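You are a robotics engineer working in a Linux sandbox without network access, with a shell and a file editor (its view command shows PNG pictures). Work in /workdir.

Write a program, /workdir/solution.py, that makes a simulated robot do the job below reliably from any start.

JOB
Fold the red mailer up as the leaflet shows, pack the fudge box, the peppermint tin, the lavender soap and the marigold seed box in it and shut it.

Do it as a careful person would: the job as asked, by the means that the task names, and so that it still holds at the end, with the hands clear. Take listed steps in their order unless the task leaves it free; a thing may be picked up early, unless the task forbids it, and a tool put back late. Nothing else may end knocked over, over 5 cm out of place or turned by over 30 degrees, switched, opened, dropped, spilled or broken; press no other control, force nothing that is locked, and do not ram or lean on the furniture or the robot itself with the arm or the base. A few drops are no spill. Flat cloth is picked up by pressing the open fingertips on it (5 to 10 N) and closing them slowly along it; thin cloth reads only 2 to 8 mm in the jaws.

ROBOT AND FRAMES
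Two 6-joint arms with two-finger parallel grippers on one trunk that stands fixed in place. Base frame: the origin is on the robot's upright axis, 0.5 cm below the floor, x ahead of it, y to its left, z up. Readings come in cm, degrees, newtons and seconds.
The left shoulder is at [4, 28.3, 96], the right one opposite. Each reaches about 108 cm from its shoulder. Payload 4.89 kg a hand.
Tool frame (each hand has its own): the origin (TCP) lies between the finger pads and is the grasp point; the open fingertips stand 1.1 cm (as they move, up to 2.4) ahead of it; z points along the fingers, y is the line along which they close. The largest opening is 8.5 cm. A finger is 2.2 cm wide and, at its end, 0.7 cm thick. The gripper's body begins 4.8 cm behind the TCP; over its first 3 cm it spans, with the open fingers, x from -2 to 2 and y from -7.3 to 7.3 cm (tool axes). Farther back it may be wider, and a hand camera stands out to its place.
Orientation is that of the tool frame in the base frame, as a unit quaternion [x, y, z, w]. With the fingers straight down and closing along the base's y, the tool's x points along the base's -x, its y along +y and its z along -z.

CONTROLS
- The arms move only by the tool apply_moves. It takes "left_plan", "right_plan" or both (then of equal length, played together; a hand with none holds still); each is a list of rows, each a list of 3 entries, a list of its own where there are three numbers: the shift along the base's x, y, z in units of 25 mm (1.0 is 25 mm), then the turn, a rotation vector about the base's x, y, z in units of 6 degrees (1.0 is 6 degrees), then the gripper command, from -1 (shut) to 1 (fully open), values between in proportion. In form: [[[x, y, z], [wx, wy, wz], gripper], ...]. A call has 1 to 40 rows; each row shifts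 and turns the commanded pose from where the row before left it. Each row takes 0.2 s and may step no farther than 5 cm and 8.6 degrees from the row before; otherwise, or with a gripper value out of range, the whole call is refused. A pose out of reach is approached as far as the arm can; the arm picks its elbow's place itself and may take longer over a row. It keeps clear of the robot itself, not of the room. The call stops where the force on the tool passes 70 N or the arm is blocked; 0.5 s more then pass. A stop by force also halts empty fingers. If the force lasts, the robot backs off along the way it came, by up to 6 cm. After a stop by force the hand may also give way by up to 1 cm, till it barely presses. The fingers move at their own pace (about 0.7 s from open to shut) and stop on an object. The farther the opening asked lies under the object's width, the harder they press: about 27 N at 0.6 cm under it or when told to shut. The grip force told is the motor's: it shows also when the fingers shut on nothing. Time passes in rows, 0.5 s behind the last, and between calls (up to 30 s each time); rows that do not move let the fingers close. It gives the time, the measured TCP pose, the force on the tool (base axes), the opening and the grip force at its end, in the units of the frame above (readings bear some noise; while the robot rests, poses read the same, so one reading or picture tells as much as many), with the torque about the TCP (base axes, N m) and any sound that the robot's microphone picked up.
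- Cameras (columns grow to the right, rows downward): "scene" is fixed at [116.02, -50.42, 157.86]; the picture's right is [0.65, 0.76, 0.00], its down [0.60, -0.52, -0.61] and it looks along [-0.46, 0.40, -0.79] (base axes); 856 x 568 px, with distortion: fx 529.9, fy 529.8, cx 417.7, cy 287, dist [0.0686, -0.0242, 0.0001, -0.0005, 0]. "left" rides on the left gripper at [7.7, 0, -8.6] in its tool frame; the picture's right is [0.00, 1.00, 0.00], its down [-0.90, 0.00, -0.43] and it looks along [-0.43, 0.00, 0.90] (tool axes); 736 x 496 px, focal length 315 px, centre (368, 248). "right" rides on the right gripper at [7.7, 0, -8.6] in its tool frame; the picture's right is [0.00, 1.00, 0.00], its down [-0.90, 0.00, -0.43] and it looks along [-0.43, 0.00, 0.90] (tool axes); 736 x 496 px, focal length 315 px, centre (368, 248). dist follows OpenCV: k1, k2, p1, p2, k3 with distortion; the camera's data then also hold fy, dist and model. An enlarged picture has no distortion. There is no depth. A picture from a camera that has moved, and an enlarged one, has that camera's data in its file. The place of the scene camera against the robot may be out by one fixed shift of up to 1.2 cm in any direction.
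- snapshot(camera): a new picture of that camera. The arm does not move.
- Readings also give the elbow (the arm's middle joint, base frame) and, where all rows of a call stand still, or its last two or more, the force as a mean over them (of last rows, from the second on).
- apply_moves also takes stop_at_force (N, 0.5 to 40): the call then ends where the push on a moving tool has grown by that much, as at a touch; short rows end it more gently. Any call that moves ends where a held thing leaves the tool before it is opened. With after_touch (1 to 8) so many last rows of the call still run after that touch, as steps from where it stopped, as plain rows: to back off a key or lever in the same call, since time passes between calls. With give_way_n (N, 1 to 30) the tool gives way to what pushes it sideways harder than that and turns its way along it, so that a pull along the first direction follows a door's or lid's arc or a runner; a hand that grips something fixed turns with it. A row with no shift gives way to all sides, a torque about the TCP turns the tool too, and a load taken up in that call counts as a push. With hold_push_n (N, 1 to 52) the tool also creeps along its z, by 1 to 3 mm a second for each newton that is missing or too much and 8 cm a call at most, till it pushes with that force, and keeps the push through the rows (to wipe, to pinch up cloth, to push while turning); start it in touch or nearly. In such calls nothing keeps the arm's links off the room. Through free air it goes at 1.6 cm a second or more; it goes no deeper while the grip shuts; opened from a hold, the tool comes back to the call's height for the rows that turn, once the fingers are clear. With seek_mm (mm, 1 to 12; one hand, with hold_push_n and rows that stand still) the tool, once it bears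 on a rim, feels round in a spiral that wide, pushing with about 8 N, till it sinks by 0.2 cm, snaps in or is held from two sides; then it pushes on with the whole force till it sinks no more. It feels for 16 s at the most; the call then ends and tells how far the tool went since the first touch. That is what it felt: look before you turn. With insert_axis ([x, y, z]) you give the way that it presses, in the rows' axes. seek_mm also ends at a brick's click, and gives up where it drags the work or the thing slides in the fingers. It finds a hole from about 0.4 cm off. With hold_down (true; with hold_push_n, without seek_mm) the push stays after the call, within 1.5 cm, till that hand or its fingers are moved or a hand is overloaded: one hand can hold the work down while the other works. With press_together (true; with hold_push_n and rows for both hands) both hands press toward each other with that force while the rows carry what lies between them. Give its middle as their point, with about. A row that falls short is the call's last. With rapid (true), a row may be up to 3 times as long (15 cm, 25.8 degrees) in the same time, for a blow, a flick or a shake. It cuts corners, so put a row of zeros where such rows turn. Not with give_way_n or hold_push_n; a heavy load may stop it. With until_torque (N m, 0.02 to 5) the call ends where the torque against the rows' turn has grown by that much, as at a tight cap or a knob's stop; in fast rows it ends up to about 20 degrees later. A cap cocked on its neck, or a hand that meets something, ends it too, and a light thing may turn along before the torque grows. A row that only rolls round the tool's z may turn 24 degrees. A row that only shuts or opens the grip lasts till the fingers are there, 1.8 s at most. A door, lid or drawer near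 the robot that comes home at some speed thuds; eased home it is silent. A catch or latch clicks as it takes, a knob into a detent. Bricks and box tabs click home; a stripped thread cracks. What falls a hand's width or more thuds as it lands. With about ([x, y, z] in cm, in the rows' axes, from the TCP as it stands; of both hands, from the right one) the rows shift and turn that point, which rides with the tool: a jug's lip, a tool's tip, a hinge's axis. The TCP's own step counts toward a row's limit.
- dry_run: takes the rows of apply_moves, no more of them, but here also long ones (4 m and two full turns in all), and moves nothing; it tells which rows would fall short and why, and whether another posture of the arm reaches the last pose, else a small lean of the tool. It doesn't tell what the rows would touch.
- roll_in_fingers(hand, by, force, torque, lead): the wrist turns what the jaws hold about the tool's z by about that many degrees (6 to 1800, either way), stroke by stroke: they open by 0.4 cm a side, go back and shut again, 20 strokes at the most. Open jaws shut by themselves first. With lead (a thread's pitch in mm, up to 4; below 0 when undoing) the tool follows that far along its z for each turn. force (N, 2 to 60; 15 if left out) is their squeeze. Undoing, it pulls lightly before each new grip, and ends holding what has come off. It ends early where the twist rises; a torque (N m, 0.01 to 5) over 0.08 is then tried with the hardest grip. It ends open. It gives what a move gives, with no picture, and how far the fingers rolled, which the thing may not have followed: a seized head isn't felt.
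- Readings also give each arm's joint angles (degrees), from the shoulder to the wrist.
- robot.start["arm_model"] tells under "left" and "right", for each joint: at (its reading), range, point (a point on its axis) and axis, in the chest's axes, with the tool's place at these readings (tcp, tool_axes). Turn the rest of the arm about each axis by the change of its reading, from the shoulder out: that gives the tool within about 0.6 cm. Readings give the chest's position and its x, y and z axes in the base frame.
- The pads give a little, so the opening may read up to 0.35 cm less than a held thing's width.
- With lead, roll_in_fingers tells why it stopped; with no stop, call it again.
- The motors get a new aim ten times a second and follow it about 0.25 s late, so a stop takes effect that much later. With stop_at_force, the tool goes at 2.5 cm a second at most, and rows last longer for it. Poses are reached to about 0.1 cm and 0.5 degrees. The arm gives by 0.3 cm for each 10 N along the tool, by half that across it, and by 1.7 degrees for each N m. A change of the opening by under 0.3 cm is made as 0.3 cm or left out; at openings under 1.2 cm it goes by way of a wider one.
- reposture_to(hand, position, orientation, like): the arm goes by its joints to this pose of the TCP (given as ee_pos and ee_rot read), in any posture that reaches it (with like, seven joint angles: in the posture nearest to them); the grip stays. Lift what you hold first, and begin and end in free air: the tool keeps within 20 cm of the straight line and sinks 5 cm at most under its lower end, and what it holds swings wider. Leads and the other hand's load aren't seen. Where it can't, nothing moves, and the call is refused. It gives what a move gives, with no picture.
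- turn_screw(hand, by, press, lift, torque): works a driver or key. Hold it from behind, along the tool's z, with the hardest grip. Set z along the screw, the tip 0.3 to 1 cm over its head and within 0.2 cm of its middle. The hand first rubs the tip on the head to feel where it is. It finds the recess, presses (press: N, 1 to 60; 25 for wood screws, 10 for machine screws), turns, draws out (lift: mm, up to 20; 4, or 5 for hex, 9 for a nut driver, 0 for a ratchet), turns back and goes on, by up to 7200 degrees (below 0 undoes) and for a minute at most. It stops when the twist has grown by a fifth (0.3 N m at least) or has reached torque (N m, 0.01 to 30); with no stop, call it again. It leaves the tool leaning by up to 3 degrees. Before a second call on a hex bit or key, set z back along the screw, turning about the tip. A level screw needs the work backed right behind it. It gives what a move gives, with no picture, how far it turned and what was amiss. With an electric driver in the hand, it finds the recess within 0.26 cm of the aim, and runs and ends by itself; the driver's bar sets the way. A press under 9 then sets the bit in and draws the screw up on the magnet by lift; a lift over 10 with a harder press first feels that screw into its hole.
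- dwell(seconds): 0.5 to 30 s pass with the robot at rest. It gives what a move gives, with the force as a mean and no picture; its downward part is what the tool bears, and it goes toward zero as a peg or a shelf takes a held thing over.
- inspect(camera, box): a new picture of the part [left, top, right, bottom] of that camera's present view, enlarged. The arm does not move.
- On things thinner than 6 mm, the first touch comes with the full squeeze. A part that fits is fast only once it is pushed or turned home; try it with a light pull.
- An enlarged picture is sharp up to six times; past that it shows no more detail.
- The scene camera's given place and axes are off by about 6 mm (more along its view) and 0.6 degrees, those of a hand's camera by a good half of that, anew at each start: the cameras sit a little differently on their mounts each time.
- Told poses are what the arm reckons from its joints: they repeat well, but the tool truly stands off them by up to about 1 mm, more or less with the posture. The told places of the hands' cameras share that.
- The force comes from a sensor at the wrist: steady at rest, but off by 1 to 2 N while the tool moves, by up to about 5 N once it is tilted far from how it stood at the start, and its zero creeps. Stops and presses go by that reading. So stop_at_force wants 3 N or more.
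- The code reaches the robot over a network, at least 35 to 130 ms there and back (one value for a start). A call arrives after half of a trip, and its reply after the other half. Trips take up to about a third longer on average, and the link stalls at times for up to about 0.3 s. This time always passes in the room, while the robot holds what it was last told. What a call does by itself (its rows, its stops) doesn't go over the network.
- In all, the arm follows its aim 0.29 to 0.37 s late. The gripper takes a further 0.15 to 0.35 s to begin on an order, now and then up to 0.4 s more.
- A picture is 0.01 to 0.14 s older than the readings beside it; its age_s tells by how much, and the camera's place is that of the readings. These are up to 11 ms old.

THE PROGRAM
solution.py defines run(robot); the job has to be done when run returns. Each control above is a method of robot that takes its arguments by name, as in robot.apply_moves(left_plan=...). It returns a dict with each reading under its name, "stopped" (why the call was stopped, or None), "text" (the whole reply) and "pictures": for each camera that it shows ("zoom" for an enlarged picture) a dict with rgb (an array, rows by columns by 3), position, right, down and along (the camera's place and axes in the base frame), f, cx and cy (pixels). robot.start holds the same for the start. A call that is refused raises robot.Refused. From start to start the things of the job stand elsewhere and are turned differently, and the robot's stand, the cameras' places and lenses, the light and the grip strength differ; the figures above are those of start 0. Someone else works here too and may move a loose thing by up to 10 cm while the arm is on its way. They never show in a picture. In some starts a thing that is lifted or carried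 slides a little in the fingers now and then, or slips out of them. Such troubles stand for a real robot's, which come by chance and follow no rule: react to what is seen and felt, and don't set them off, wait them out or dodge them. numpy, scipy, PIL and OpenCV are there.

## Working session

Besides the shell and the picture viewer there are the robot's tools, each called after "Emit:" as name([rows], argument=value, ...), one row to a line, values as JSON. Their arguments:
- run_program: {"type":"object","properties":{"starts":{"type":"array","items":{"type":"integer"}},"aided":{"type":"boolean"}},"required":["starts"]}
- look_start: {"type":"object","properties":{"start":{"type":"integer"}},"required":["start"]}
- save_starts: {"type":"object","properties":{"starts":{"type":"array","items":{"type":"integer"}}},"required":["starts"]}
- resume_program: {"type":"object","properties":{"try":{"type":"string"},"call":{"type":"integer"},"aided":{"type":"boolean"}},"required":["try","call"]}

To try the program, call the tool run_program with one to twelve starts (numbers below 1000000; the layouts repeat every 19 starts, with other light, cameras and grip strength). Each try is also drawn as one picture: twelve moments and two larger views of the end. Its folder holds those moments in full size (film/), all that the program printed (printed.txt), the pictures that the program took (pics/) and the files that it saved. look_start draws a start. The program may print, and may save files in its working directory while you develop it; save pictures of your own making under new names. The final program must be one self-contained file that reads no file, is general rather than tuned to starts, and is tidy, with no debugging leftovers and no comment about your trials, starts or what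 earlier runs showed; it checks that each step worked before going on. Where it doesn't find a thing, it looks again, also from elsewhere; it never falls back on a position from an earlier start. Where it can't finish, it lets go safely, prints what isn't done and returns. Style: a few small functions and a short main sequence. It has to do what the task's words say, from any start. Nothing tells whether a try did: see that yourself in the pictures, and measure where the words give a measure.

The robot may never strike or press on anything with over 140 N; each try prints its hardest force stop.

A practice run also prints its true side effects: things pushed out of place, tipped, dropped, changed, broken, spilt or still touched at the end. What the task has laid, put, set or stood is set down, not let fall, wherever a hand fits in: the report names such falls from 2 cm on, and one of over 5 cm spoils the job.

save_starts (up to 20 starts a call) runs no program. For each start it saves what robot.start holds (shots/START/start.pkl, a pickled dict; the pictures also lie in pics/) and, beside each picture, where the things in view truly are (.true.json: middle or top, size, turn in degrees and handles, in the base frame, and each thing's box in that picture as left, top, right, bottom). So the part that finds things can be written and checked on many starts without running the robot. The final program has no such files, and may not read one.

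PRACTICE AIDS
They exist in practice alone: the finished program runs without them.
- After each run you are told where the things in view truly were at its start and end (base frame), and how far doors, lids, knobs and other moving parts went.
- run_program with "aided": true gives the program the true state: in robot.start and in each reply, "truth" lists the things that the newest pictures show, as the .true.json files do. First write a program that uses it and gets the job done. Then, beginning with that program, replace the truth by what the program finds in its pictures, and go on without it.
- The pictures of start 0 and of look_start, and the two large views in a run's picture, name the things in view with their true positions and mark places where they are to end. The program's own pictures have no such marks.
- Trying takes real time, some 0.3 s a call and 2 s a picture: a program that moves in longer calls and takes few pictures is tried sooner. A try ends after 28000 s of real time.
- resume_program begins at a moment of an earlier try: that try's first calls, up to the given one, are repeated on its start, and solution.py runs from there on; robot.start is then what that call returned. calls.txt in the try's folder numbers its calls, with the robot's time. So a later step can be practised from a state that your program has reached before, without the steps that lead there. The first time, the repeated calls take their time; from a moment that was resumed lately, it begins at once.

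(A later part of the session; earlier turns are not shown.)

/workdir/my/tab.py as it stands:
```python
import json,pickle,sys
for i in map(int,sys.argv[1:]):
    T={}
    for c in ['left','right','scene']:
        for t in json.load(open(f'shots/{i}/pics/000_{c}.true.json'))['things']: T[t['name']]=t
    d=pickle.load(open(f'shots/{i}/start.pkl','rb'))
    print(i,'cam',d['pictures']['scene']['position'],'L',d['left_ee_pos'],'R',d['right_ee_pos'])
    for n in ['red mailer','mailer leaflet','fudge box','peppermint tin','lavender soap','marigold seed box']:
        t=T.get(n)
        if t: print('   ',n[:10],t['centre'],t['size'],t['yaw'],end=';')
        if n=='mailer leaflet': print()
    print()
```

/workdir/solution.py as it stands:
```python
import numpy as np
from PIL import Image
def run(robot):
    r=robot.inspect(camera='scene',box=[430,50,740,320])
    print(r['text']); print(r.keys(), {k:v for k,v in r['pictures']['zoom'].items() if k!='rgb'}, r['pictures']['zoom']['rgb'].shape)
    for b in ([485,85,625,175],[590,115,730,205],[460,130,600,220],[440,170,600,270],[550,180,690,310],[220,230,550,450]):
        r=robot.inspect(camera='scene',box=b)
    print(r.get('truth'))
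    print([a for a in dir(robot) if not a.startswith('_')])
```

View /workdir/my/a.png

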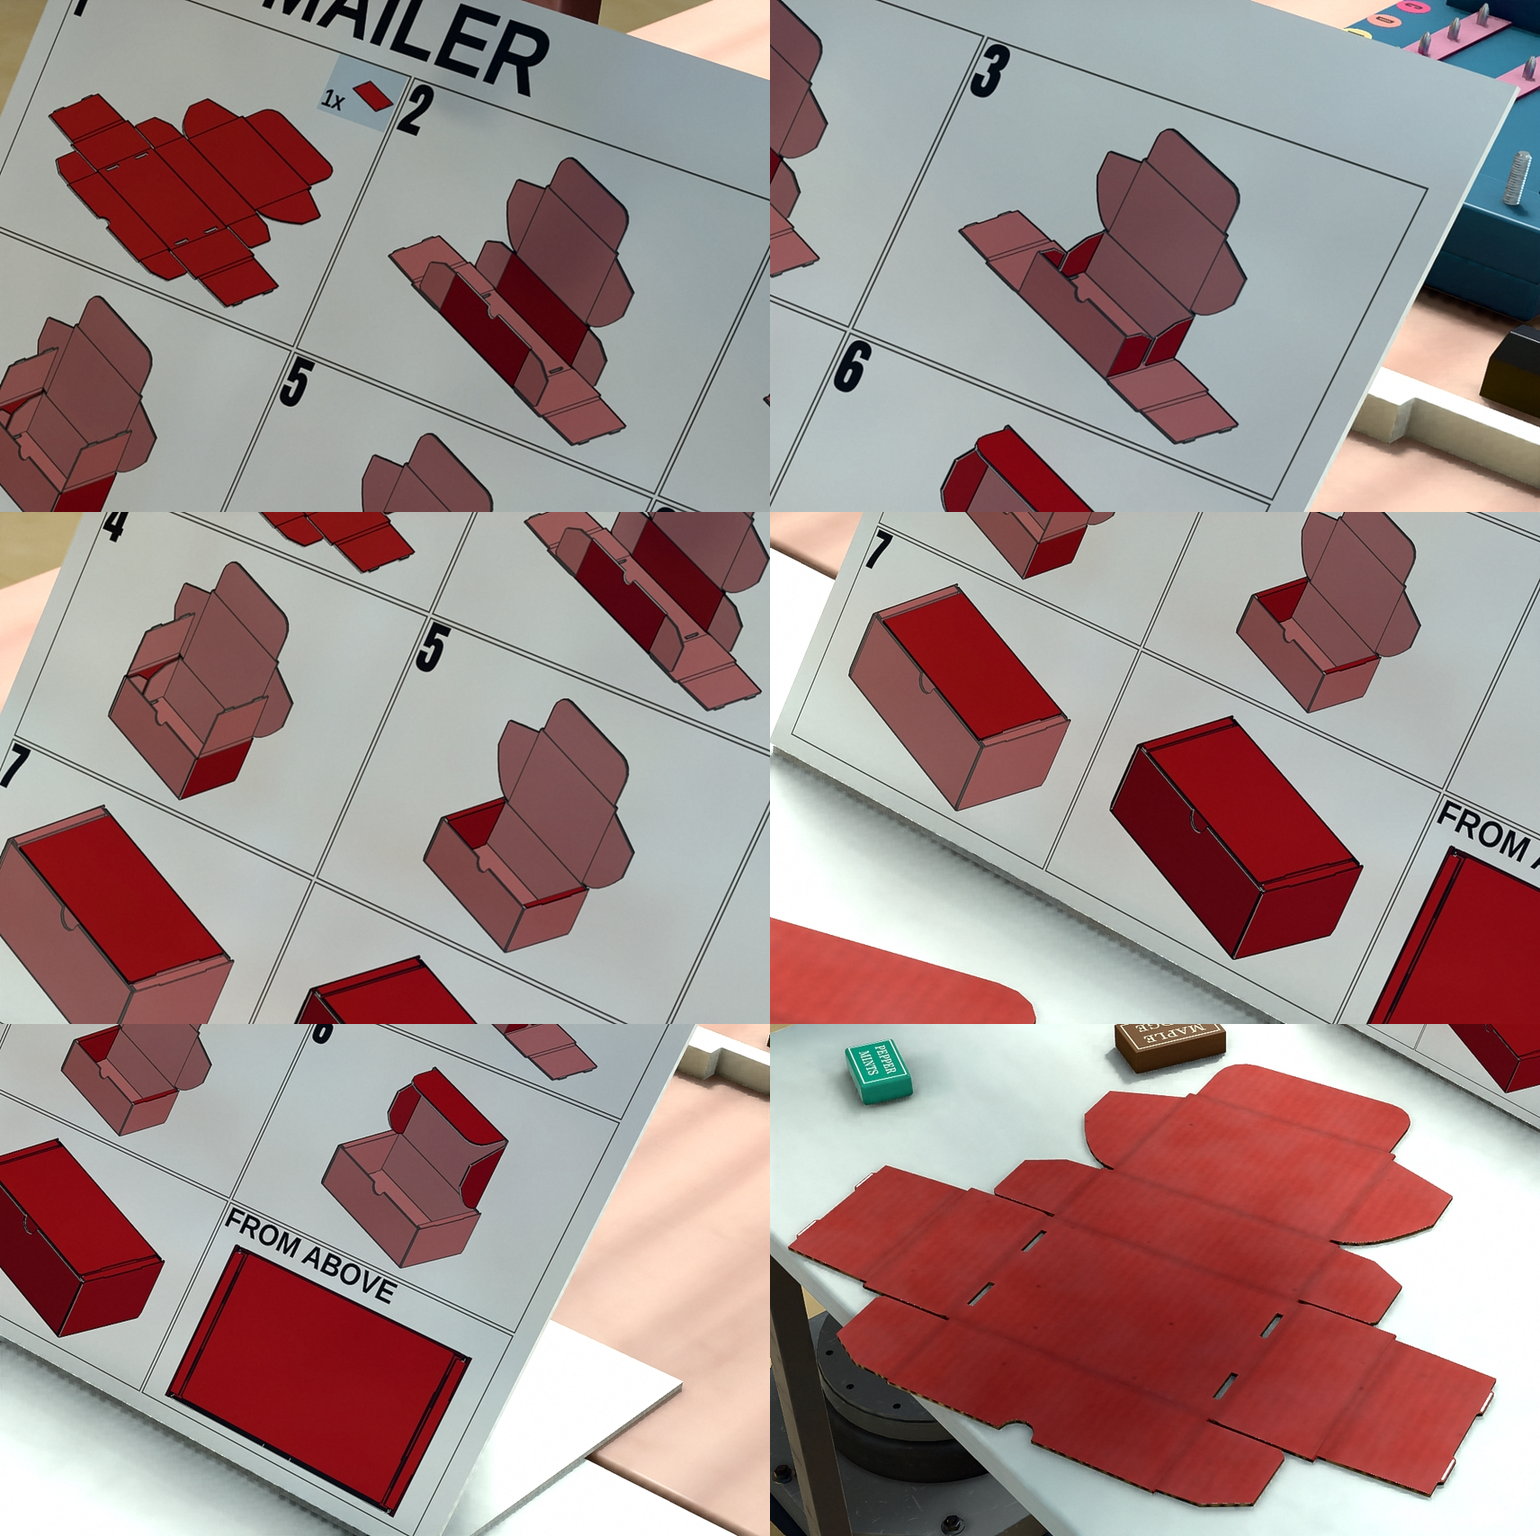

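Emit:
save_starts(starts=[19,20,21,28,32,33,36,37,38,47,51,55])

```text
shots/19: start.pkl, pics/000_scene.true.json, pics/000_right.true.json, pics/000_left.true.json
shots/20: start.pkl, pics/000_scene.true.json, pics/000_right.true.json, pics/000_left.true.json
shots/21: start.pkl, pics/000_scene.true.json, pics/000_right.true.json, pics/000_left.true.json
shots/28: start.pkl, pics/000_scene.true.json, pics/000_right.true.json, pics/000_left.true.json
shots/32: start.pkl, pics/000_scene.true.json, pics/000_right.true.json, pics/000_left.true.json
shots/33: start.pkl, pics/000_scene.true.json, pics/000_right.true.json, pics/000_left.true.json
shots/36: start.pkl, pics/000_scene.true.json, pics/000_right.true.json, pics/000_left.true.json
shots/37: start.pkl, pics/000_scene.true.json, pics/000_right.true.json, pics/000_left.true.json
shots/38: start.pkl, pics/000_scene.true.json, pics/000_right.true.json, pics/000_left.true.json
shots/47: start.pkl, pics/000_scene.true.json, pics/000_right.true.json, pics/000_left.true.json
shots/51: start.pkl, pics/000_scene.true.json, pics/000_right.true.json, pics/000_left.true.json
shots/55: start.pkl, pics/000_scene.true.json, pics/000_right.true.json, pics/000_left.true.json
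```

```bash
cd /workdir && python3 my/tab.py 0 19 38 20 21 9 28 47 13 32 51 33 17 36 55 37
```

```text
0 cam [116.02 -50.42 157.86] L [59.52, 20.84, 107.13] R [59.63, -35.04, 101.11]
    red mailer [69.3, -11.0, 74.7] [18.6, 11.3, 0.3] -24.0;    mailer lea [69.9, 28.2, 87.8] [42.0, 19.3, 26.5] -7.0;
    fudge box [27.6, -10.3, 75.5] [7.4, 4.4, 2.0] 25.0;    peppermint [47.9, 10.3, 75.4] [5.9, 3.8, 1.8] 142.0;    lavender s [107.8, -23.0, 75.6] [6.8, 4.4, 2.1] -62.0;    marigold s [97.4, -13.9, 75.5] [6.1, 4.0, 1.9] -35.0;
19 cam [112.95 -42.3  164.32] L [62.13, 22.2, 103.16] R [58.25, -30.97, 101.95]
    red mailer [69.3, -11.0, 74.7] [18.6, 11.3, 0.3] -24.0;    mailer lea [69.9, 28.2, 87.8] [42.0, 19.3, 26.5] -7.0;
    fudge box [27.6, -10.3, 75.5] [7.4, 4.4, 2.0] 25.0;    peppermint [47.9, 10.3, 75.4] [5.9, 3.8, 1.8] 142.0;    lavender s [107.8, -23.0, 75.6] [6.8, 4.4, 2.1] -62.0;    marigold s [97.4, -13.9, 75.5] [6.1, 4.0, 1.9] -35.0;
38 cam [133.18 -70.1  181.57] L [56.7, 19.97, 102.75] R [54.42, -27.56, 103.13]
    red mailer [69.3, -11.0, 74.7] [18.6, 11.3, 0.3] -24.0;    mailer lea [69.9, 28.2, 87.8] [42.0, 19.3, 26.5] -7.0;
    fudge box [27.6, -10.3, 75.5] [7.4, 4.4, 2.0] 25.0;    peppermint [47.9, 10.3, 75.4] [5.9, 3.8, 1.8] 142.0;    lavender s [107.8, -23.0, 75.6] [6.8, 4.4, 2.1] -62.0;    marigold s [97.4, -13.9, 75.5] [6.1, 4.0, 1.9] -35.0;
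20 cam [ 14.71 -10.25 157.65] L [64.2, 24.2, 104.26] R [62.65, -24.81, 97.8]
    red mailer [72.5, -5.5, 73.9] [18.6, 11.3, 0.3] -10.0;    mailer lea [74.1, 36.5, 87.0] [42.0, 19.3, 26.5] -6.0;
    fudge box [33.3, 6.1, 74.8] [6.9, 4.1, 2.2] 86.0;    peppermint [44.1, -11.5, 74.7] [5.8, 3.7, 1.8] 99.0;    lavender s [96.2, 6.9, 74.8] [6.3, 4.0, 2.2] 144.0;    marigold s [103.5, -3.6, 74.7] [5.6, 3.7, 1.9] 76.0;
21 cam [ 108.07 -107.52  165.23] L [55.09, 10.42, 102.14] R [58.97, -43.16, 105.33]
    red mailer [69.4, -14.2, 74.6] [18.6, 11.3, 0.3] -43.0;
    fudge box [42.9, 11.1, 75.5] [6.6, 3.9, 2.1] 129.0;    peppermint [68.3, 14.9, 75.3] [6.1, 3.9, 1.7] -149.0;    lavender s [91.8, -31.9, 75.4] [6.9, 4.4, 1.9] -92.0;    marigold s [103.8, -39.2, 75.4] [5.9, 3.9, 1.9] 35.0;
9 cam [  35.92 -111.04  138.55] L [46.79, -7.64, 107.05] R [46.5, -61.66, 107.07]
    red mailer [70.5, -40.2, 74.7] [18.6, 11.3, 0.3] -123.0;
    fudge box [79.7, 3.7, 75.6] [7.1, 4.2, 2.1] 54.0;    peppermint [75.8, -5.4, 75.5] [6.7, 4.3, 1.9] -6.0;    lavender s [73.3, -66.4, 75.5] [7.1, 4.5, 2.0] -54.0;    marigold s [71.6, -81.5, 75.4] [5.8, 3.9, 1.7] -171.0;
28 cam [  39.41 -101.09  152.95] L [56.03, -2.16, 105.09] R [40.15, -45.14, 103.8]
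    red mailer [70.5, -40.2, 74.7] [18.6, 11.3, 0.3] -123.0;
    fudge box [79.7, 3.7, 75.6] [7.1, 4.2, 2.1] 54.0;    peppermint [75.8, -5.4, 75.5] [6.7, 4.3, 1.9] -6.0;    lavender s [73.3, -66.4, 75.5] [7.1, 4.5, 2.0] -54.0;    marigold s [71.6, -81.5, 75.4] [5.8, 3.9, 1.7] -171.0;
47 cam [  53.27 -110.52  149.35] L [61.99, -1.65, 98.15] R [47.29, -60.66, 99.15]
    red mailer [70.5, -40.2, 74.7] [18.6, 11.3, 0.3] -123.0;
    fudge box [79.7, 3.7, 75.6] [7.1, 4.2, 2.1] 54.0;    peppermint [75.8, -5.4, 75.5] [6.7, 4.3, 1.9] -6.0;    lavender s [73.3, -66.4, 75.5] [7.1, 4.5, 2.0] -54.0;    marigold s [71.6, -81.5, 75.4] [5.8, 3.9, 1.7] -171.0;
13 cam [118.81 -51.25 136.6 ] L [69.38, 18.3, 99.87] R [57.17, -22.9, 104.33]
    red mailer [62.1, 5.6, 73.7] [18.6, 11.3, 0.3] -171.0;    mailer lea [71.5, 31.5, 86.9] [42.0, 19.3, 26.5] -1.0;
    fudge box [31.7, -17.3, 74.6] [7.5, 4.5, 2.0] 98.0;    peppermint [41.3, -7.0, 74.4] [5.9, 3.8, 1.7] -176.0;    lavender s [87.1, -11.5, 74.5] [6.6, 4.2, 1.9] 130.0;    marigold s [97.3, 0.1, 74.5] [6.1, 4.0, 1.8] 81.0;
32 cam [119.55 -38.13 146.11] L [59.46, 26.62, 101.3] R [66.57, -24.92, 104.9]
    red mailer [62.1, 5.6, 73.7] [18.6, 11.3, 0.3] -171.0;    mailer lea [71.5, 31.5, 86.9] [42.0, 19.3, 26.5] -1.0;
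    fudge box [31.7, -17.3, 74.6] [7.5, 4.5, 2.0] 98.0;    peppermint [41.3, -7.0, 74.4] [5.9, 3.8, 1.7] -176.0;    lavender s [87.1, -11.5, 74.5] [6.6, 4.2, 1.9] 130.0;    marigold s [97.3, 0.1, 74.5] [6.1, 4.0, 1.8] 81.0;
51 cam [118.25 -31.03 151.37] L [54.04, 14.79, 101.19] R [60.05, -31.16, 106.47]
    red mailer [62.1, 5.6, 73.7] [18.6, 11.3, 0.3] -171.0;    mailer lea [71.5, 31.5, 86.9] [42.0, 19.3, 26.5] -1.0;
    fudge box [31.7, -17.3, 74.6] [7.5, 4.5, 2.0] 98.0;    peppermint [41.3, -7.0, 74.4] [5.9, 3.8, 1.7] -176.0;    lavender s [87.1, -11.5, 74.5] [6.6, 4.2, 1.9] 130.0;    marigold s [97.3, 0.1, 74.5] [6.1, 4.0, 1.8] 81.0;
33 cam [ 78.48 -97.36 165.74] L [46.76, -7.68, 102.08] R [43.27, -47.8, 99.64]
    red mailer [58.1, -49.9, 75.0] [18.6, 11.3, 0.3] -31.0;
    fudge box [46.5, -18.3, 75.9] [7.1, 4.3, 2.1] 9.0;    peppermint [57.1, -20.5, 75.7] [6.2, 4.0, 1.7] 172.0;    lavender s [93.9, -58.4, 75.9] [6.6, 4.2, 2.1] -160.0;    marigold s [77.4, -76.0, 75.7] [6.3, 4.2, 1.7] -101.0;
17 cam [121.36 -33.49 159.3 ] L [56.25, 19.8, 102.24] R [66.4, -27.51, 97.33]
    red mailer [54.5, 0.7, 73.8] [18.6, 11.3, 0.3] -109.0;    mailer lea [72.0, 36.1, 86.9] [42.0, 19.3, 26.5] -4.0;
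    fudge box [34.1, -12.2, 74.6] [6.7, 4.0, 1.8] 161.0;    peppermint [37.5, 14.6, 74.5] [6.5, 4.2, 1.7] 40.0;    lavender s [94.4, 14.3, 74.7] [6.2, 3.9, 2.1] -48.0;    marigold s [105.2, -10.5, 74.5] [6.0, 4.0, 1.7] 95.0;
36 cam [122.01 -24.04 162.27] L [49.9, 25.45, 98.48] R [59.23, -19.4, 104.13]
    red mailer [54.5, 0.7, 73.8] [18.6, 11.3, 0.3] -109.0;    mailer lea [72.0, 36.1, 86.9] [42.0, 19.3, 26.5] -4.0;
    fudge box [34.1, -12.2, 74.6] [6.7, 4.0, 1.8] 161.0;    peppermint [37.5, 14.6, 74.5] [6.5, 4.2, 1.7] 40.0;    lavender s [94.4, 14.3, 74.7] [6.2, 3.9, 2.1] -48.0;    marigold s [105.2, -10.5, 74.5] [6.0, 4.0, 1.7] 95.0;
55 cam [ -7.9  -15.7  137.96] L [58.41, 30.19, 101.51] R [56.52, -28.7, 102.79]
    red mailer [54.5, 0.7, 73.8] [18.6, 11.3, 0.3] -109.0;    mailer lea [72.0, 36.1, 86.9] [42.0, 19.3, 26.5] -4.0;
    fudge box [34.1, -12.2, 74.6] [6.7, 4.0, 1.8] 161.0;    peppermint [37.5, 14.6, 74.5] [6.5, 4.2, 1.7] 40.0;    lavender s [94.4, 14.3, 74.7] [6.2, 3.9, 2.1] -48.0;    marigold s [105.2, -10.5, 74.5] [6.0, 4.0, 1.7] 95.0;
37 cam [ 95.76 -89.98 150.99] L [56.06, 1.39, 107.05] R [39.37, -45.17, 102.42]
    red mailer [61.7, -35.9, 74.0] [18.6, 11.3, 0.3] -56.0;
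    fudge box [35.1, -15.0, 74.8] [7.4, 4.5, 1.9] 168.0;    peppermint [44.7, 0.7, 74.8] [6.2, 4.0, 1.9] 1.0;    lavender s [92.7, -58.3, 74.8] [7.1, 4.5, 1.9] 131.0;    marigold s [90.3, -36.5, 74.7] [5.8, 3.9, 1.8] -142.0;
```

```bash
cd /workdir && mkdir -p dev && cat > dev/lib0.py <<'E'
import time
import numpy as np
from scipy.spatial.transform import Rotation as Rot
np.set_printoptions(precision=2, suppress=True, linewidth=200)
HANDS=('left','right')
def unit(v):
    v=np.asarray(v,float); return v/np.linalg.norm(v)
def rot(axis,deg): return Rot.from_rotvec(unit(axis)*np.radians(deg)).as_matrix()
X,Y,Z=np.eye(3)
def frame(z,x):
    z=unit(z); x=np.asarray(x,float); x=unit(x-z*(x@z)); return np.column_stack([x,np.cross(z,x),z])
def tip_ahead(w):
    return np.sqrt(5.75**2-(w/2-0.57)**2)-3.3
class Rig:
    def __init__(s,robot):
        s.robot=robot; s.T={}; s.take(robot.start); s.sync()
        s.w={h:(8.5 if s.r[h+'_gripper_width']>8.3 else 0 if s.r[h+'_gripper_width']<0.5 else s.r[h+'_gripper_width']) for h in HANDS}
    def take(s,r):
        if 'left_ee_pos' in r: s.r=r
        s.fresh=set()
        for t in r.get('truth',[]): s.T[t['name'].replace('red mailer ','')]=t; s.fresh.add(t['name'].replace('red mailer ',''))
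    def sync(s):
        s.p={h:np.array(s.r[h+'_ee_pos']) for h in HANDS}
        s.R={h:Rot.from_quat(s.r[h+'_ee_rot']).as_matrix() for h in HANDS}
    def rows(s,h,path,step,turn):
        p,R,w=s.p[h],s.R[h],s.w[h]; out=[]
        for (p1,R1,w1) in path:
            d=np.asarray(p1)-p; rv=np.degrees(Rot.from_matrix(R1@R.T).as_rotvec())
            n=int(max(1,np.ceil(np.linalg.norm(d)/step),np.ceil(np.linalg.norm(rv)/turn)))
            for k in range(n): out.append([(d/n/2.5).tolist(),(rv/n/6).tolist(),float(np.clip(w1/4.25-1,-1,1))])
            p,R,w=np.asarray(p1,float),R1,w1
        s.p[h],s.R[h],s.w[h]=p,R,w
        return out
    def go(s,step=3.5,turn=8,left=None,right=None,**kw):
        plans={h:s.rows(h,pa,step,turn) for h,pa in (('left',left),('right',right)) if pa}
        n=max(map(len,plans.values()))
        for h,pl in plans.items(): pl+= [[[0,0,0],[0,0,0],pl[-1][2]]]*(n-len(pl))
        for k in range(0,n,40):
            r=s.robot.apply_moves(**{h+'_plan':pl[k:k+40] for h,pl in plans.items()},**kw)
            s.take(r)
            if r['stopped']:
                print('STOP',r['stopped']); s.sync(); return r
        return r
    def mailer(s):
        m=s.T['red mailer']; return np.array(m['centre']),rot(Z,m['yaw'])
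    def say(s,tag,names=None):
        r=s.r
        print(f"[{tag}] t={r['time_s']}",*[f"{h[0]}: d={np.array(r[h+'_ee_pos'])-s.p[h]} F={r[h+'_ft_force']} w={r[h+'_gripper_width']}" for h in HANDS])
        m=s.T.get('red mailer')
        if m: print('     ',m['centre'],m['yaw'],m['tilt'],{''.join(x[0] for x in n.split()):t['now'] for n,t in s.T.items() if 'now' in t and n in s.fresh and abs(t['now'])>0.5})
E
cat > dev/e1.py <<'E'
def run(robot):
    g=Rig(robot); c,M=g.mailer(); zt=c[2]-0.15
    P=lambda x,y,z: np.array([c[0],c[1],zt])+M@[x,y,z]
    def tip(p,R,w=0): return (p-R[:,2]*tip_ahead(w),R,w)
    t0=time.time()
    RL=frame(-Z,M@Y)
    # top view
    Rv=rot(M@X,25.5)@RL
    r=g.go(left=[(P(0,8,40)-Rv@[7.7,0,-8.6],Rv,8.5)])
    print(time.time()-t0,r.keys(),list(r['pictures'])); print(r['text'])
    robot.snapshot(camera='left')
    RL=rot(M@X,-20)@RL
    r=g.go(left=[tip(P(0,1,10),RL),tip(P(0,1,1.5),RL)]); g.say('above')
    r=g.go(left=[tip(P(0,1,0),RL)],step=0.2,stop_at_force=6); g.say('touch'); print(r['text'])
    r=robot.apply_moves(left_plan=[[[0,0,0],[0,0,0],-1]]*2); print(r['left_ee_pos'],r['left_ft_force'])
    for k in range(3):
        r=robot.apply_moves(left_plan=[[[0,0,-.04],[0,0,0],-1]]+[[[0,0,0],[0,0,0],-1]]*2); print(r['left_ee_pos'],r['left_ft_force'])
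    r=robot.apply_moves(left_plan=[[[0,0,0],[0,0,0],-1]]*2); print(r['left_ee_pos'],r['left_ft_force'])
    RR=frame(-Z,M@-Y)
    r=g.go(right=[tip(P(3,-14.5,8),RR),tip(P(3,-14,1),RR)]); g.say('r above')
    r=g.go(right=[tip(P(3,-14,-0.5),RR)],step=0.2,stop_at_force=3); g.say('r touch'); print(r['text'],zt)
    r=g.go(right=[tip(P(3,-14,0.05),RR)],step=0.2); g.say('r up')
    for y in (-13.2,-13.1,-13,-12.9):
        r=g.go(right=[tip(P(3,y,0.05),RR)]*3,step=0.2); g.say(f'r in {y}')
    for a in (3,6,10,15,20,30,45,60):
        rr=6.15 if a<20 else 5.5
        r=g.go(right=[tip(P(3,-5.65-1.1-rr*np.cos(np.radians(a)),0.05+rr*np.sin(np.radians(a))),RR)]*3,step=0.4); g.say(f'arc {a}')
    r=g.go(right=[tip(P(3,-15,5),RR)]*3,step=1); g.say(f'off')
    r=robot.dwell(seconds=10); g.take(robot.snapshot(camera='scene')); g.say('later')
    print(time.time()-t0)
E
cat dev/lib0.py dev/e1.py > solution.py
```

```text
(no output)
```

Emit:
run_program(starts=[3], aided=true)

```text
start 3: the program ran to its end; ended at 52 s after 27 calls; force stops 0; side effects: gift box is still touched; picture: runs/004_start3/film.png
truly, at the start (base frame, cm): red mailer middle [69.7, -4.1, 73.7], turned -1.0 degrees; fudge box middle [33.9, -8.0, 74.6], turned -54.0 degrees; red mailer inside top [69.7, -3.7, 73.9], turned -1.0 degrees; peppermint tin middle [49.2, 14.8, 74.5], turned -118.0 degrees; lavender soap middle [89.2, -14.9, 74.6], turned -79.0 degrees; marigold seed box middle [101.6, 2.8, 74.4], turned -19.0 degrees; red mailer tuck flap middle [70.1, 21.6, 73.7], turned to -0.0 degrees (shut 90.0, open 0.0); red mailer lid middle [70.0, 13.4, 73.7], turned to -0.0 degrees (shut 90.0, open 0.0); red mailer left lid wing middle [59.5, 13.6, 73.7], turned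 to 0.0 degrees (shut 90.0, open 0.0); mailer leaflet middle [79.2, 35.0, 86.9], turned -4.0 degrees; red mailer back wall middle [69.8, 4.7, 73.7], turned to -0.0 degrees (shut 90.0, open 0.0); red mailer right lid wing middle [80.5, 13.2, 73.7], turned to 0.0 degrees (shut 90.0, open 0.0); red mailer left back ear middle [58.3, 4.8, 73.7], turned to 0.0 degrees (shut 90.0, open 0.0); red mailer right back ear middle [81.3, 4.4, 73.7], turned to 0.0 degrees (shut 90.0, open 0.0); red mailer left front ear middle [58.0, -12.5, 73.7], turned to -0.0 degrees (shut 90.0, open 0.0); red mailer front wall middle [69.5, -12.8, 73.7], turned to 0.0 degrees (shut 90.0, open 0.0)
truly, at the end (base frame, cm): red mailer middle [69.7, -3.9, 73.7], turned -1.0 degrees; fudge box middle [33.9, -8.0, 74.6], turned -54.0 degrees; red mailer inside top [69.7, -3.5, 73.9], turned -1.0 degrees; peppermint tin middle [49.2, 14.8, 74.5], turned -118.0 degrees; lavender soap middle [89.2, -14.9, 74.6], turned -79.0 degrees; marigold seed box middle [101.6, 2.8, 74.4], turned -19.0 degrees; red mailer back wall middle [69.8, 4.9, 73.7], turned to -0.0 degrees (shut 90.0, open 0.0); red mailer front wall middle [69.5, -12.7, 73.8], turned to 0.5 degrees (shut 90.0, open 0.0); red mailer right outer wall middle [82.2, -4.1, 73.7], turned to 0.0 degrees (shut 90.0, open 0.0); red mailer right front ear middle [81.0, -12.8, 73.8], turned to 0.0 degrees (shut 90.0, open 0.0); red mailer left outer wall middle [57.2, -3.7, 73.7], turned to 0.0 degrees (shut 90.0, open 0.0); red mailer right back ear middle [81.3, 4.5, 73.7], turned to 0.0 degrees (shut 90.0, open 0.0); red mailer left back ear middle [58.3, 4.9, 73.7], turned to 0.0 degrees (shut 90.0, open 0.0); red mailer left front ear middle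 [58.0, -12.4, 73.8], turned to 0.0 degrees (shut 90.0, open 0.0); red mailer lid middle [70.0, 13.5, 73.7], turned to 0.0 degrees (shut 90.0, open 0.0); red mailer right wall top middle [85.7, -4.2, 73.7], turned to -0.0 degrees (shut 90.0, open 0.0)
truly, parts that move: red mailer tuck flap turns from 90 (shut) to 0 (open) degrees: -0 at the start, -0 to -0 on the way, -0 at the end; red mailer lid turns from 90 (shut) to 0 (open) degrees: -0 at the start, -0 to -0 on the way, 0 at the end; red mailer left lid wing turns from 90 (shut) to 0 (open) degrees: 0 at the start, 0 to 0 on the way, 0 at the end; red mailer back wall turns from 90 (shut) to 0 (open) degrees: -0 at the start, -0 to -0 on the way, -0 at the end; red mailer right lid wing turns from 90 (shut) to 0 (open) degrees: 0 at the start, 0 to 0 on the way, 0 at the end; red mailer left back ear turns from 90 (shut) to 0 (open) degrees: 0 at the start, 0 to 0 on the way, 0 at the end; red mailer right back ear turns from 90 (shut) to 0 (open) degrees: 0 at the start, 0 to 0 on the way, 0 at the end; red mailer left front ear turns from 90 (shut) to 0 (open) degrees: -0 at the start, -0 to -0 on the way, 0 at the end
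.52, -36.71, 126.11]
right joints allow a turn about the tool's z of: [250.0, -90.0]
chest position: [0.0, 0.01, 95.98]
chest axes: [[1.0, 0.0, 0.0], [0.0, 1.0, 0.0], [0.0, 0.0, 1.0]]
stopped in row 8 (right hand): the force on the tool changed by as much as was asked; the commanded pose now lies on the row's line, as far along as the tool got 73.55
[r up] t=20.4 l: d=[0. 0. 0.] F=[0.0, 1.6, 2.2] w=0.0 r: d=[ 0.04  0.08 -0.03] F=[0.2, 0.2, -0.6] w=0.0
      [69.7, -4.1, 73.7] -1.0 0 {}
[r in -13.2] t=22.5 l: d=[0. 0. 0.] F=[0.1, 1.2, 2.2] w=0.0 r: d=[ 0.07  0.06 -0.03] F=[0.1, -0.4, -0.6] w=0.0
      [69.7, -4.1, 73.7] -1.0 0 {}
[r in -13.1] t=23.8 l: d=[0. 0. 0.] F=[0.2, 1.2, 2.2] w=0.0 r: d=[ 0.03  0.1  -0.04] F=[0.3, -0.1, -0.4] w=0.0
      [69.7, -4.1, 73.7] -1.0 0 {}
[r in -13] t=25.1 l: d=[0.   0.01 0.  ] F=[0.0, 1.9, 2.2] w=0.0 r: d=[ 0.06  0.06 -0.04] F=[0.3, -0.5, 0.0] w=0.0
      [69.7, -4.1, 73.7] -1.0 0 {}
[r in -12.9] t=26.3 l: d=[0. 0. 0.] F=[0.1, 1.4, 2.0] w=0.0 r: d=[ 0.05 -0.03 -0.04] F=[-0.3, -0.4, 0.2] w=0.0
      [69.7, -4.0, 73.7] -1.0 0 {}
[arc 3] t=27.6 l: d=[0. 0. 0.] F=[0.0, 1.6, 2.1] w=0.0 r: d=[ 0.04  0.1  -0.04] F=[0.4, 0.1, -0.2] w=0.0
      [69.7, -3.9, 73.7] -1.0 0 {}
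[arc 6] t=28.9 l: d=[0. 0. 0.] F=[-0.2, 1.5, 2.2] w=0.0 r: d=[ 0.02  0.06 -0.04] F=[0.2, 0.1, -0.9] w=0.0
      [69.7, -3.9, 73.7] -1.0 0 {}
[arc 10] t=30.3 l: d=[0. 0. 0.] F=[0.1, 1.2, 2.3] w=0.0 r: d=[ 0.08  0.1  -0.04] F=[0.1, -0.1, -0.6] w=0.0
      [69.7, -3.9, 73.7] -1.0 0 {}
[arc 15] t=31.8 l: d=[0. 0. 0.] F=[0.1, 1.2, 2.2] w=0.0 r: d=[ 0.    0.1  -0.04] F=[0.6, 0.1, -0.4] w=0.0
      [69.7, -3.9, 73.7] -1.0 0 {}
[arc 20] t=33.5 l: d=[0. 0. 0.] F=[0.1, 1.2, 2.1] w=0.0 r: d=[ 0.02  0.02 -0.01] F=[0.4, 0.0, -0.5] w=0.0
      [69.7, -3.9, 73.7] -1.0 0 {}
[arc 30] t=35.1 l: d=[0. 0. 0.] F=[0.1, 1.4, 2.5] w=0.0 r: d=[-0.05  0.05 -0.01] F=[0.0, 0.0, -0.5] w=0.0
      [69.7, -3.9, 73.7] -1.0 0 {}
[arc 45] t=37.0 l: d=[0. 0. 0.] F=[0.1, 1.3, 2.4] w=0.0 r: d=[ 0.02  0.13 -0.08] F=[0.2, -0.4, -0.7] w=0.0
      [69.7, -3.9, 73.7] -1.0 0 {}
[arc 60] t=38.9 l: d=[0. 0. 0.] F=[0.0, 1.1, 2.5] w=0.0 r: d=[-0.04  0.03 -0.01] F=[0.2, 0.1, -0.6] w=0.0
      [69.7, -3.9, 73.7] -1.0 0 {}
[off] t=41.2 l: d=[0. 0. 0.] F=[0.2, 1.1, 2.3] w=0.0 r: d=[-0.04  0.06 -0.06] F=[0.0, 0.4, 0.0] w=0.0
      [69.7, -3.9, 73.7] -1.0 0 {}
[later] t=41.2 l: d=[0. 0. 0.] F=[0.2, 1.1, 2.3] w=0.0 r: d=[-0.04  0.06 -0.06] F=[0.0, 0.4, 0.0] w=0.0
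      [69.7, -3.9, 73.7] -1.0 0 {}
84.2532787322998
```

```bash
cd /workdir; d=$(ls -d runs/* | tail -1); cat $d/printed.txt; ls $d/pics | wc -l
```

```text
1.8249733448028564 dict_keys(['stopped', 'text', 'time_s', 'left_ee_pos', 'left_ee_rot', 'left_ft_force', 'left_torque', 'left_gripper_width', 'left_grasp_force', 'left_joint angles', 'left_elbow', 'right_ee_pos', 'right_ee_rot', 'right_ft_force', 'right_torque', 'right_gripper_width', 'right_grasp_force', 'right_joint angles', 'right_elbow', "left joints allow a turn about the tool's z of", 'chest position', 'chest axes', 'truth', 'pictures']) []
time_s: 3.1
left_ee_pos: [69.75, 0.69, 102.44]
left_ee_rot: [0.696, 0.683, 0.158, -0.156]
left_ft_force: [0.8, -0.1, -1.0]
left_torque: [0.06, 0.1, 0.06]
left_gripper_width: 8.53
left_grasp_force: 0.0
left_joint angles: [29.8, 48.9, 0.0, 37.3, 73.2, 112.3, -58.8]
left_elbow: [33.5, 25.5, 123.91]
right_ee_pos: [62.91, -26.96, 101.82]
right_ee_rot: [0.0, 1.0, 0.0, 0.0]
right_ft_force: [0.2, 0.1, -0.1]
right_torque: [0.0, 0.06, -0.01]
right_gripper_width: 8.53
right_grasp_force: 0.0
right_joint angles: [1.7, 13.3, 0.0, 93.5, 106.8, 90.0, 1.6]
right_elbow: [15.7, -41.0, 137.42]
left joints allow a turn about the tool's z of: [110.0, -230.0]
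chest position: [0.0, 0.01, 95.98]
chest axes: [[1.0, -0.0001, 0.0], [0.0001, 1.0, 0.0], [0.0, 0.0, 1.0]]
[above] t=5.6 l: d=[-0.02  0.01  0.11] F=[0.7, 0.0, 1.2] w=0.0 r: d=[-0.01  0.    0.01] F=[0.1, -0.1, -0.1] w=8.53
      [69.7, -4.1, 73.7] -1.0 0 {}
STOP stopped in row 8 (left hand): the force on the tool changed by as much as was asked; the commanded pose now lies on the row's line, as far along as the tool got
[touch] t=7.8 l: d=[0. 0. 0.] F=[-0.3, 1.7, 3.4] w=0.0 r: d=[0. 0. 0.] F=[0.3, -0.2, -0.1] w=8.53
      [69.7, -4.1, 73.7] -1.0 0 {}
time_s: 7.8
left_ee_pos: [69.74, -2.26, 76.5]
left_ee_rot: [0.703, 0.69, -0.125, 0.121]
left_ft_force: [-0.3, 1.7, 3.4]
left_torque: [-0.11, 0.08, -0.03]
left_gripper_width: 0.0
left_grasp_force: 69.5
left_joint angles: [18.9, 49.6, 0.0, 80.8, 136.6, 71.0, -71.2]
left_elbow: [36.4, 30.89, 123.59]
right_ee_pos: [62.9, -26.95, 101.82]
right_ee_rot: [0.0, 1.0, 0.0, 0.0]
right_ft_force: [0.3, -0.2, -0.1]
right_torque: [0.03, 0.04, 0.0]
right_gripper_width: 8.53
right_grasp_force: 0.0
right_joint angles: [1.7, 13.3, 0.0, 93.5, 106.8, 90.0, 1.6]
right_elbow: [15.7, -41.0, 137.42]
left joints allow a turn about the tool's z of: [100.0, -240.0]
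chest position: [0.0, 0.01, 95.98]
chest axes: [[1.0, 0.0, 0.0], [0.0, 1.0, 0.0], [0.0, 0.0, 1.0]]
stopped in row 8 (left hand): the force on the tool changed by as much as was asked; the commanded pose now lies on the row's line, as far along as the tool got
[69.74, -2.27, 76.5] [0.0, 1.5, 2.2]
[69.74, -2.27, 76.49] [0.0, 0.9, 3.9]
[69.74, -2.27, 76.48] [-0.8, 1.0, 6.3]
[69.74, -2.27, 76.47] [-1.3, 1.7, 8.4]
[69.74, -2.27, 76.47] [-1.3, 1.4, 8.4]
[r above] t=17.4 l: d=[ 0.01 -0.01 -0.03] F=[-1.0, 1.3, 8.6] w=0.0 r: d=[ 0.03 -0.02  0.03] F=[0.4, -0.2, 0.2] w=0.0
      [69.7, -4.1, 73.7] -1.0 0 {}
STOP stopped in row 8 (right hand): the force on the tool changed by as much as was asked; the commanded pose now lies on the row's line, as far along as the tool got
[r touch] t=19.5 l: d=[0. 0. 0.] F=[0.4, 1.3, 2.7] w=0.0 r: d=[0. 0. 0.] F=[0.2, 0.2, 0.5] w=0.0
      [69.7, -4.1, 73.7] -1.0 0 {}
time_s: 19.5
left_ee_pos: [69.75, -2.26, 76.5]
left_ee_rot: [0.703, 0.69, -0.124, 0.12]
left_ft_force: [0.4, 1.3, 2.7]
left_torque: [-0.13, 0.06, -0.03]
left_gripper_width: 0.0
left_grasp_force: 69.9
left_joint angles: [18.9, 49.6, 0.0, 80.8, 136.5, 71.0, -71.2]
left_elbow: [36.38, 30.9, 123.58]
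right_ee_pos: [72.45, -18.2, 75.97]
right_ee_rot: [-0.7, 0.715, 0.001, -0.001]
right_ft_force: [0.2, 0.2, 0.5]
right_torque: [-0.02, 0.03, 0.0]
right_gripper_width: 0.0
right_grasp_force: 55.2
right_joint angles: [8.8, 44.9, 0.0, 86.5, 131.2, 90.0, -80.0]
right_elbow: [35.52, -36.71, 126.11]
right joints allow a turn about the tool's z of: [250.0, -90.0]
chest position: [0.0, 0.01, 95.98]
chest axes: [[1.0, 0.0, 0.0], [0.0, 1.0, 0.0], [0.0, 0.0, 1.0]]
stopped in row 8 (right hand): the force on the tool changed by as much as was asked; the commanded pose now lies on the row's line, as far along as the tool got 73.55
[r up] t=20.4 l: d=[0. 0. 0.] F=[0.0, 1.6, 2.2] w=0.0 r: d=[ 0.04  0.08 -0.03] F=[0.2, 0.2, -0.6] w=0.0
      [69.7, -4.1, 73.7] -1.0 0 {}
[r in -13.2] t=22.5 l: d=[0. 0. 0.] F=[0.1, 1.2, 2.2] w=0.0 r: d=[ 0.07  0.06 -0.03] F=[0.1, -0.4, -0.6] w=0.0
      [69.7, -4.1, 73.7] -1.0 0 {}
[r in -13.1] t=23.8 l: d=[0. 0. 0.] F=[0.2, 1.2, 2.2] w=0.0 r: d=[ 0.03  0.1  -0.04] F=[0.3, -0.1, -0.4] w=0.0
      [69.7, -4.1, 73.7] -1.0 0 {}
[r in -13] t=25.1 l: d=[0.   0.01 0.  ] F=[0.0, 1.9, 2.2] w=0.0 r: d=[ 0.06  0.06 -0.04] F=[0.3, -0.5, 0.0] w=0.0
      [69.7, -4.1, 73.7] -1.0 0 {}
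[r in -12.9] t=26.3 l: d=[0. 0. 0.] F=[0.1, 1.4, 2.0] w=0.0 r: d=[ 0.05 -0.03 -0.04] F=[-0.3, -0.4, 0.2] w=0.0
      [69.7, -4.0, 73.7] -1.0 0 {}
[arc 3] t=27.6 l: d=[0. 0. 0.] F=[0.0, 1.6, 2.1] w=0.0 r: d=[ 0.04  0.1  -0.04] F=[0.4, 0.1, -0.2] w=0.0
      [69.7, -3.9, 73.7] -1.0 0 {}
[arc 6] t=28.9 l: d=[0. 0. 0.] F=[-0.2, 1.5, 2.2] w=0.0 r: d=[ 0.02  0.06 -0.04] F=[0.2, 0.1, -0.9] w=0.0
      [69.7, -3.9, 73.7] -1.0 0 {}
[arc 10] t=30.3 l: d=[0. 0. 0.] F=[0.1, 1.2, 2.3] w=0.0 r: d=[ 0.08  0.1  -0.04] F=[0.1, -0.1, -0.6] w=0.0
      [69.7, -3.9, 73.7] -1.0 0 {}
[arc 15] t=31.8 l: d=[0. 0. 0.] F=[0.1, 1.2, 2.2] w=0.0 r: d=[ 0.    0.1  -0.04] F=[0.6, 0.1, -0.4] w=0.0
      [69.7, -3.9, 73.7] -1.0 0 {}
[arc 20] t=33.5 l: d=[0. 0. 0.] F=[0.1, 1.2, 2.1] w=0.0 r: d=[ 0.02  0.02 -0.01] F=[0.4, 0.0, -0.5] w=0.0
      [69.7, -3.9, 73.7] -1.0 0 {}
[arc 30] t=35.1 l: d=[0. 0. 0.] F=[0.1, 1.4, 2.5] w=0.0 r: d=[-0.05  0.05 -0.01] F=[0.0, 0.0, -0.5] w=0.0
      [69.7, -3.9, 73.7] -1.0 0 {}
[arc 45] t=37.0 l: d=[0. 0. 0.] F=[0.1, 1.3, 2.4] w=0.0 r: d=[ 0.02  0.13 -0.08] F=[0.2, -0.4, -0.7] w=0.0
      [69.7, -3.9, 73.7] -1.0 0 {}
[arc 60] t=38.9 l: d=[0. 0. 0.] F=[0.0, 1.1, 2.5] w=0.0 r: d=[-0.04  0.03 -0.01] F=[0.2, 0.1, -0.6] w=0.0
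      [69.7, -3.9, 73.7] -1.0 0 {}
[off] t=41.2 l: d=[0. 0. 0.] F=[0.2, 1.1, 2.3] w=0.0 r: d=[-0.04  0.06 -0.06] F=[0.0, 0.4, 0.0] w=0.0
      [69.7, -3.9, 73.7] -1.0 0 {}
[later] t=41.2 l: d=[0. 0. 0.] F=[0.2, 1.1, 2.3] w=0.0 r: d=[-0.04  0.06 -0.06] F=[0.0, 0.4, 0.0] w=0.0
      [69.7, -3.9, 73.7] -1.0 0 {}
84.2532787322998
10
```

```bash
cd /workdir && cat >> dev/lib0.py <<'E'
_log=None
def print(*a):
    global _log
    import builtins
    if _log is None: _log=open('log.txt','w')
    builtins.print(*a,file=_log,flush=True)
def zoom(robot,cam,camname,p,half):
    d=np.asarray(p)-cam['position']; z=d@cam['along']
    u=cam['cx']+cam['f']*(d@cam['right'])/z; v=cam['cy']+cam['f']*(d@cam['down'])/z
    h=half*cam['f']/z; H,W=cam['rgb'].shape[:2]
    return robot.inspect(camera=camname,box=[int(max(0,u-1.5*h)),int(max(0,v-h)),int(min(W,u+1.5*h)),int(min(H,v+h))])
E
cat > dev/e1.py <<'E'
def run(robot):
    g=Rig(robot); c,M=g.mailer(); zt=c[2]-0.15
    P=lambda x,y,z: np.array([c[0],c[1],zt])+M@[x,y,z]
    def tip(p,R,w=0): return (p-R[:,2]*tip_ahead(w),R,w)
    t0=time.time()
    sc=robot.start['pictures']['scene']
    RL=frame(-Z,M@Y)
    RL=rot(M@X,-20)@RL
    RR=frame(-Z,M@-Y)
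    r=g.go(left=[tip(P(0,1,10),RL),tip(P(0,1,1.5),RL)],right=[tip(P(3,-14.5,8),RR),tip(P(3,-13.5,1),RR)]); g.say('above')
    r=g.go(left=[tip(P(0,1,0.0),RL)],right=[tip(P(3,-13.5,0.07),RR)],step=0.3); g.say('touch')
    for y in (-13,-12.9,-12.8,-12.7):
        r=g.go(right=[tip(P(3,y,0.07),RR)]*3,step=0.2); g.say(f'r in {y}')
    zoom(robot,sc,'scene',P(3,-12,2),6)
    for a in (3,6,10,15,20,30,45,60):
        rr=6.2 if a<20 else 5.5
        r=g.go(right=[tip(P(3,-5.65-0.8-rr*np.cos(np.radians(a)),0.07+rr*np.sin(np.radians(a))),RR)]*3,step=0.4); g.say(f'arc {a}')
        if a in (10,45): zoom(robot,sc,'scene',P(3,-12,4),6)
    r=g.go(right=[tip(P(3,-15,5),RR)]*3,step=1); g.say(f'off')
    g.take(robot.dwell(seconds=10)); g.say('later')
    g.take(robot.snapshot(camera='scene')); g.say('later')
    print(time.time()-t0)
E
cat dev/lib0.py dev/e1.py > solution.py; ls runs/004_start3/pics
```

```text
000_left.json
000_left.png
000_right.json
000_right.png
000_scene.json
000_scene.png
002_left.json
002_left.png
035_scene.json
035_scene.png
```

Emit:
run_program(starts=[3], aided=true)

```text
start 3: the program ran to its end; ended at 36 s after 20 calls; force stops 0; side effects: gift box is still touched; picture: runs/005_start3/film.png
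truly, at the start (base frame, cm): red mailer middle [69.7, -4.1, 73.7], turned -1.0 degrees; fudge box middle [33.9, -8.0, 74.6], turned -54.0 degrees; red mailer inside top [69.7, -3.7, 73.9], turned -1.0 degrees; peppermint tin middle [49.2, 14.8, 74.5], turned -118.0 degrees; lavender soap middle [89.2, -14.9, 74.6], turned -79.0 degrees; marigold seed box middle [101.6, 2.8, 74.4], turned -19.0 degrees; red mailer tuck flap middle [70.1, 21.6, 73.7], turned to -0.0 degrees (shut 90.0, open 0.0); red mailer lid middle [70.0, 13.4, 73.7], turned to -0.0 degrees (shut 90.0, open 0.0); red mailer left lid wing middle [59.5, 13.6, 73.7], turned to 0.0 degrees (shut 90.0, open 0.0); mailer leaflet middle [79.2, 35.0, 86.9], turned -4.0 degrees; red mailer back wall middle [69.8, 4.7, 73.7], turned to -0.0 degrees (shut 90.0, open 0.0); red mailer right lid wing middle [80.5, 13.2, 73.7], turned to 0.0 degrees (shut 90.0, open 0.0); red mailer left back ear middle [58.3, 4.8, 73.7], turned to 0.0 degrees (shut 90.0, open 0.0); red mailer right back ear middle [81.3, 4.4, 73.7], turned to 0.0 degrees (shut 90.0, open 0.0); red mailer left front ear middle [58.0, -12.5, 73.7], turned to -0.0 degrees (shut 90.0, open 0.0); red mailer front wall middle [69.5, -12.8, 73.7], turned to 0.0 degrees (shut 90.0, open 0.0)
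truly, at the end (base frame, cm): red mailer middle [69.8, -4.0, 73.7], turned -1.0 degrees; red mailer inside top [69.8, -3.6, 73.9], turned -1.0 degrees; lavender soap middle [89.2, -14.9, 74.6], turned -79.0 degrees; marigold seed box middle [101.6, 2.8, 74.4], turned -19.0 degrees; red mailer back wall middle [69.9, 4.8, 73.7], turned to 0.0 degrees (shut 90.0, open 0.0); red mailer front wall middle [69.6, -12.8, 73.7], turned to 0.1 degrees (shut 90.0, open 0.0); red mailer right outer wall middle [82.3, -4.2, 73.7], turned to 0.0 degrees (shut 90.0, open 0.0); red mailer left outer wall middle [57.3, -3.8, 73.7], turned to 0.0 degrees (shut 90.0, open 0.0); red mailer right front ear middle [81.1, -12.9, 73.7], turned to 0.0 degrees (shut 90.0, open 0.0); red mailer right back ear middle [81.4, 4.4, 73.7], turned to 0.0 degrees (shut 90.0, open 0.0); red mailer left back ear middle [58.4, 4.8, 73.7], turned to 0.0 degrees (shut 90.0, open 0.0); red mailer left front ear middle [58.1, -12.5, 73.7], turned to 0.0 degrees (shut 90.0, open 0.0); red mailer lid middle [70.1, 13.4, 73.7], turned to -0.0 degrees (shut 90.0, open 0.0); red mailer right wall top middle [85.7, -4.3, 73.7], turned to -0.0 degrees (shut 90.0, open 0.0); red mailer left wall top middle [53.8, -3.7, 73.7], turned to 0.0 degrees (shut 90.0, open 0.0); red mailer right lid wing middle [80.6, 13.3, 73.7], turned to 0.0 degrees (shut 90.0, open 0.0)
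truly, parts that move: red mailer tuck flap turns from 90 (shut) to 0 (open) degrees: -0 at the start, -0 to -0 on the way, -0 at the end; red mailer lid turns from 90 (shut) to 0 (open) degrees: -0 at the start, -0 to -0 on the way, -0 at the end; red mailer left lid wing turns from 90 (shut) to 0 (open) degrees: 0 at the start, 0 to 0 on the way, 0 at the end; red mailer back wall turns from 90 (shut) to 0 (open) degrees: -0 at the start, -0 to -0 on the way, 0 at the end; red mailer right lid wing turns from 90 (shut) to 0 (open) degrees: 0 at the start, 0 to 0 on the way, 0 at the end; red mailer left back ear turns from 90 (shut) to 0 (open) degrees: 0 at the start, 0 to 0 on the way, 0 at the end; red mailer right back ear turns from 90 (shut) to 0 (open) degrees: 0 at the start, 0 to 0 on the way, 0 at the end; red mailer left front ear turns from 90 (shut) to 0 (open) degrees: -0 at the start, -0 to -0 on the way, 0 at the end
```

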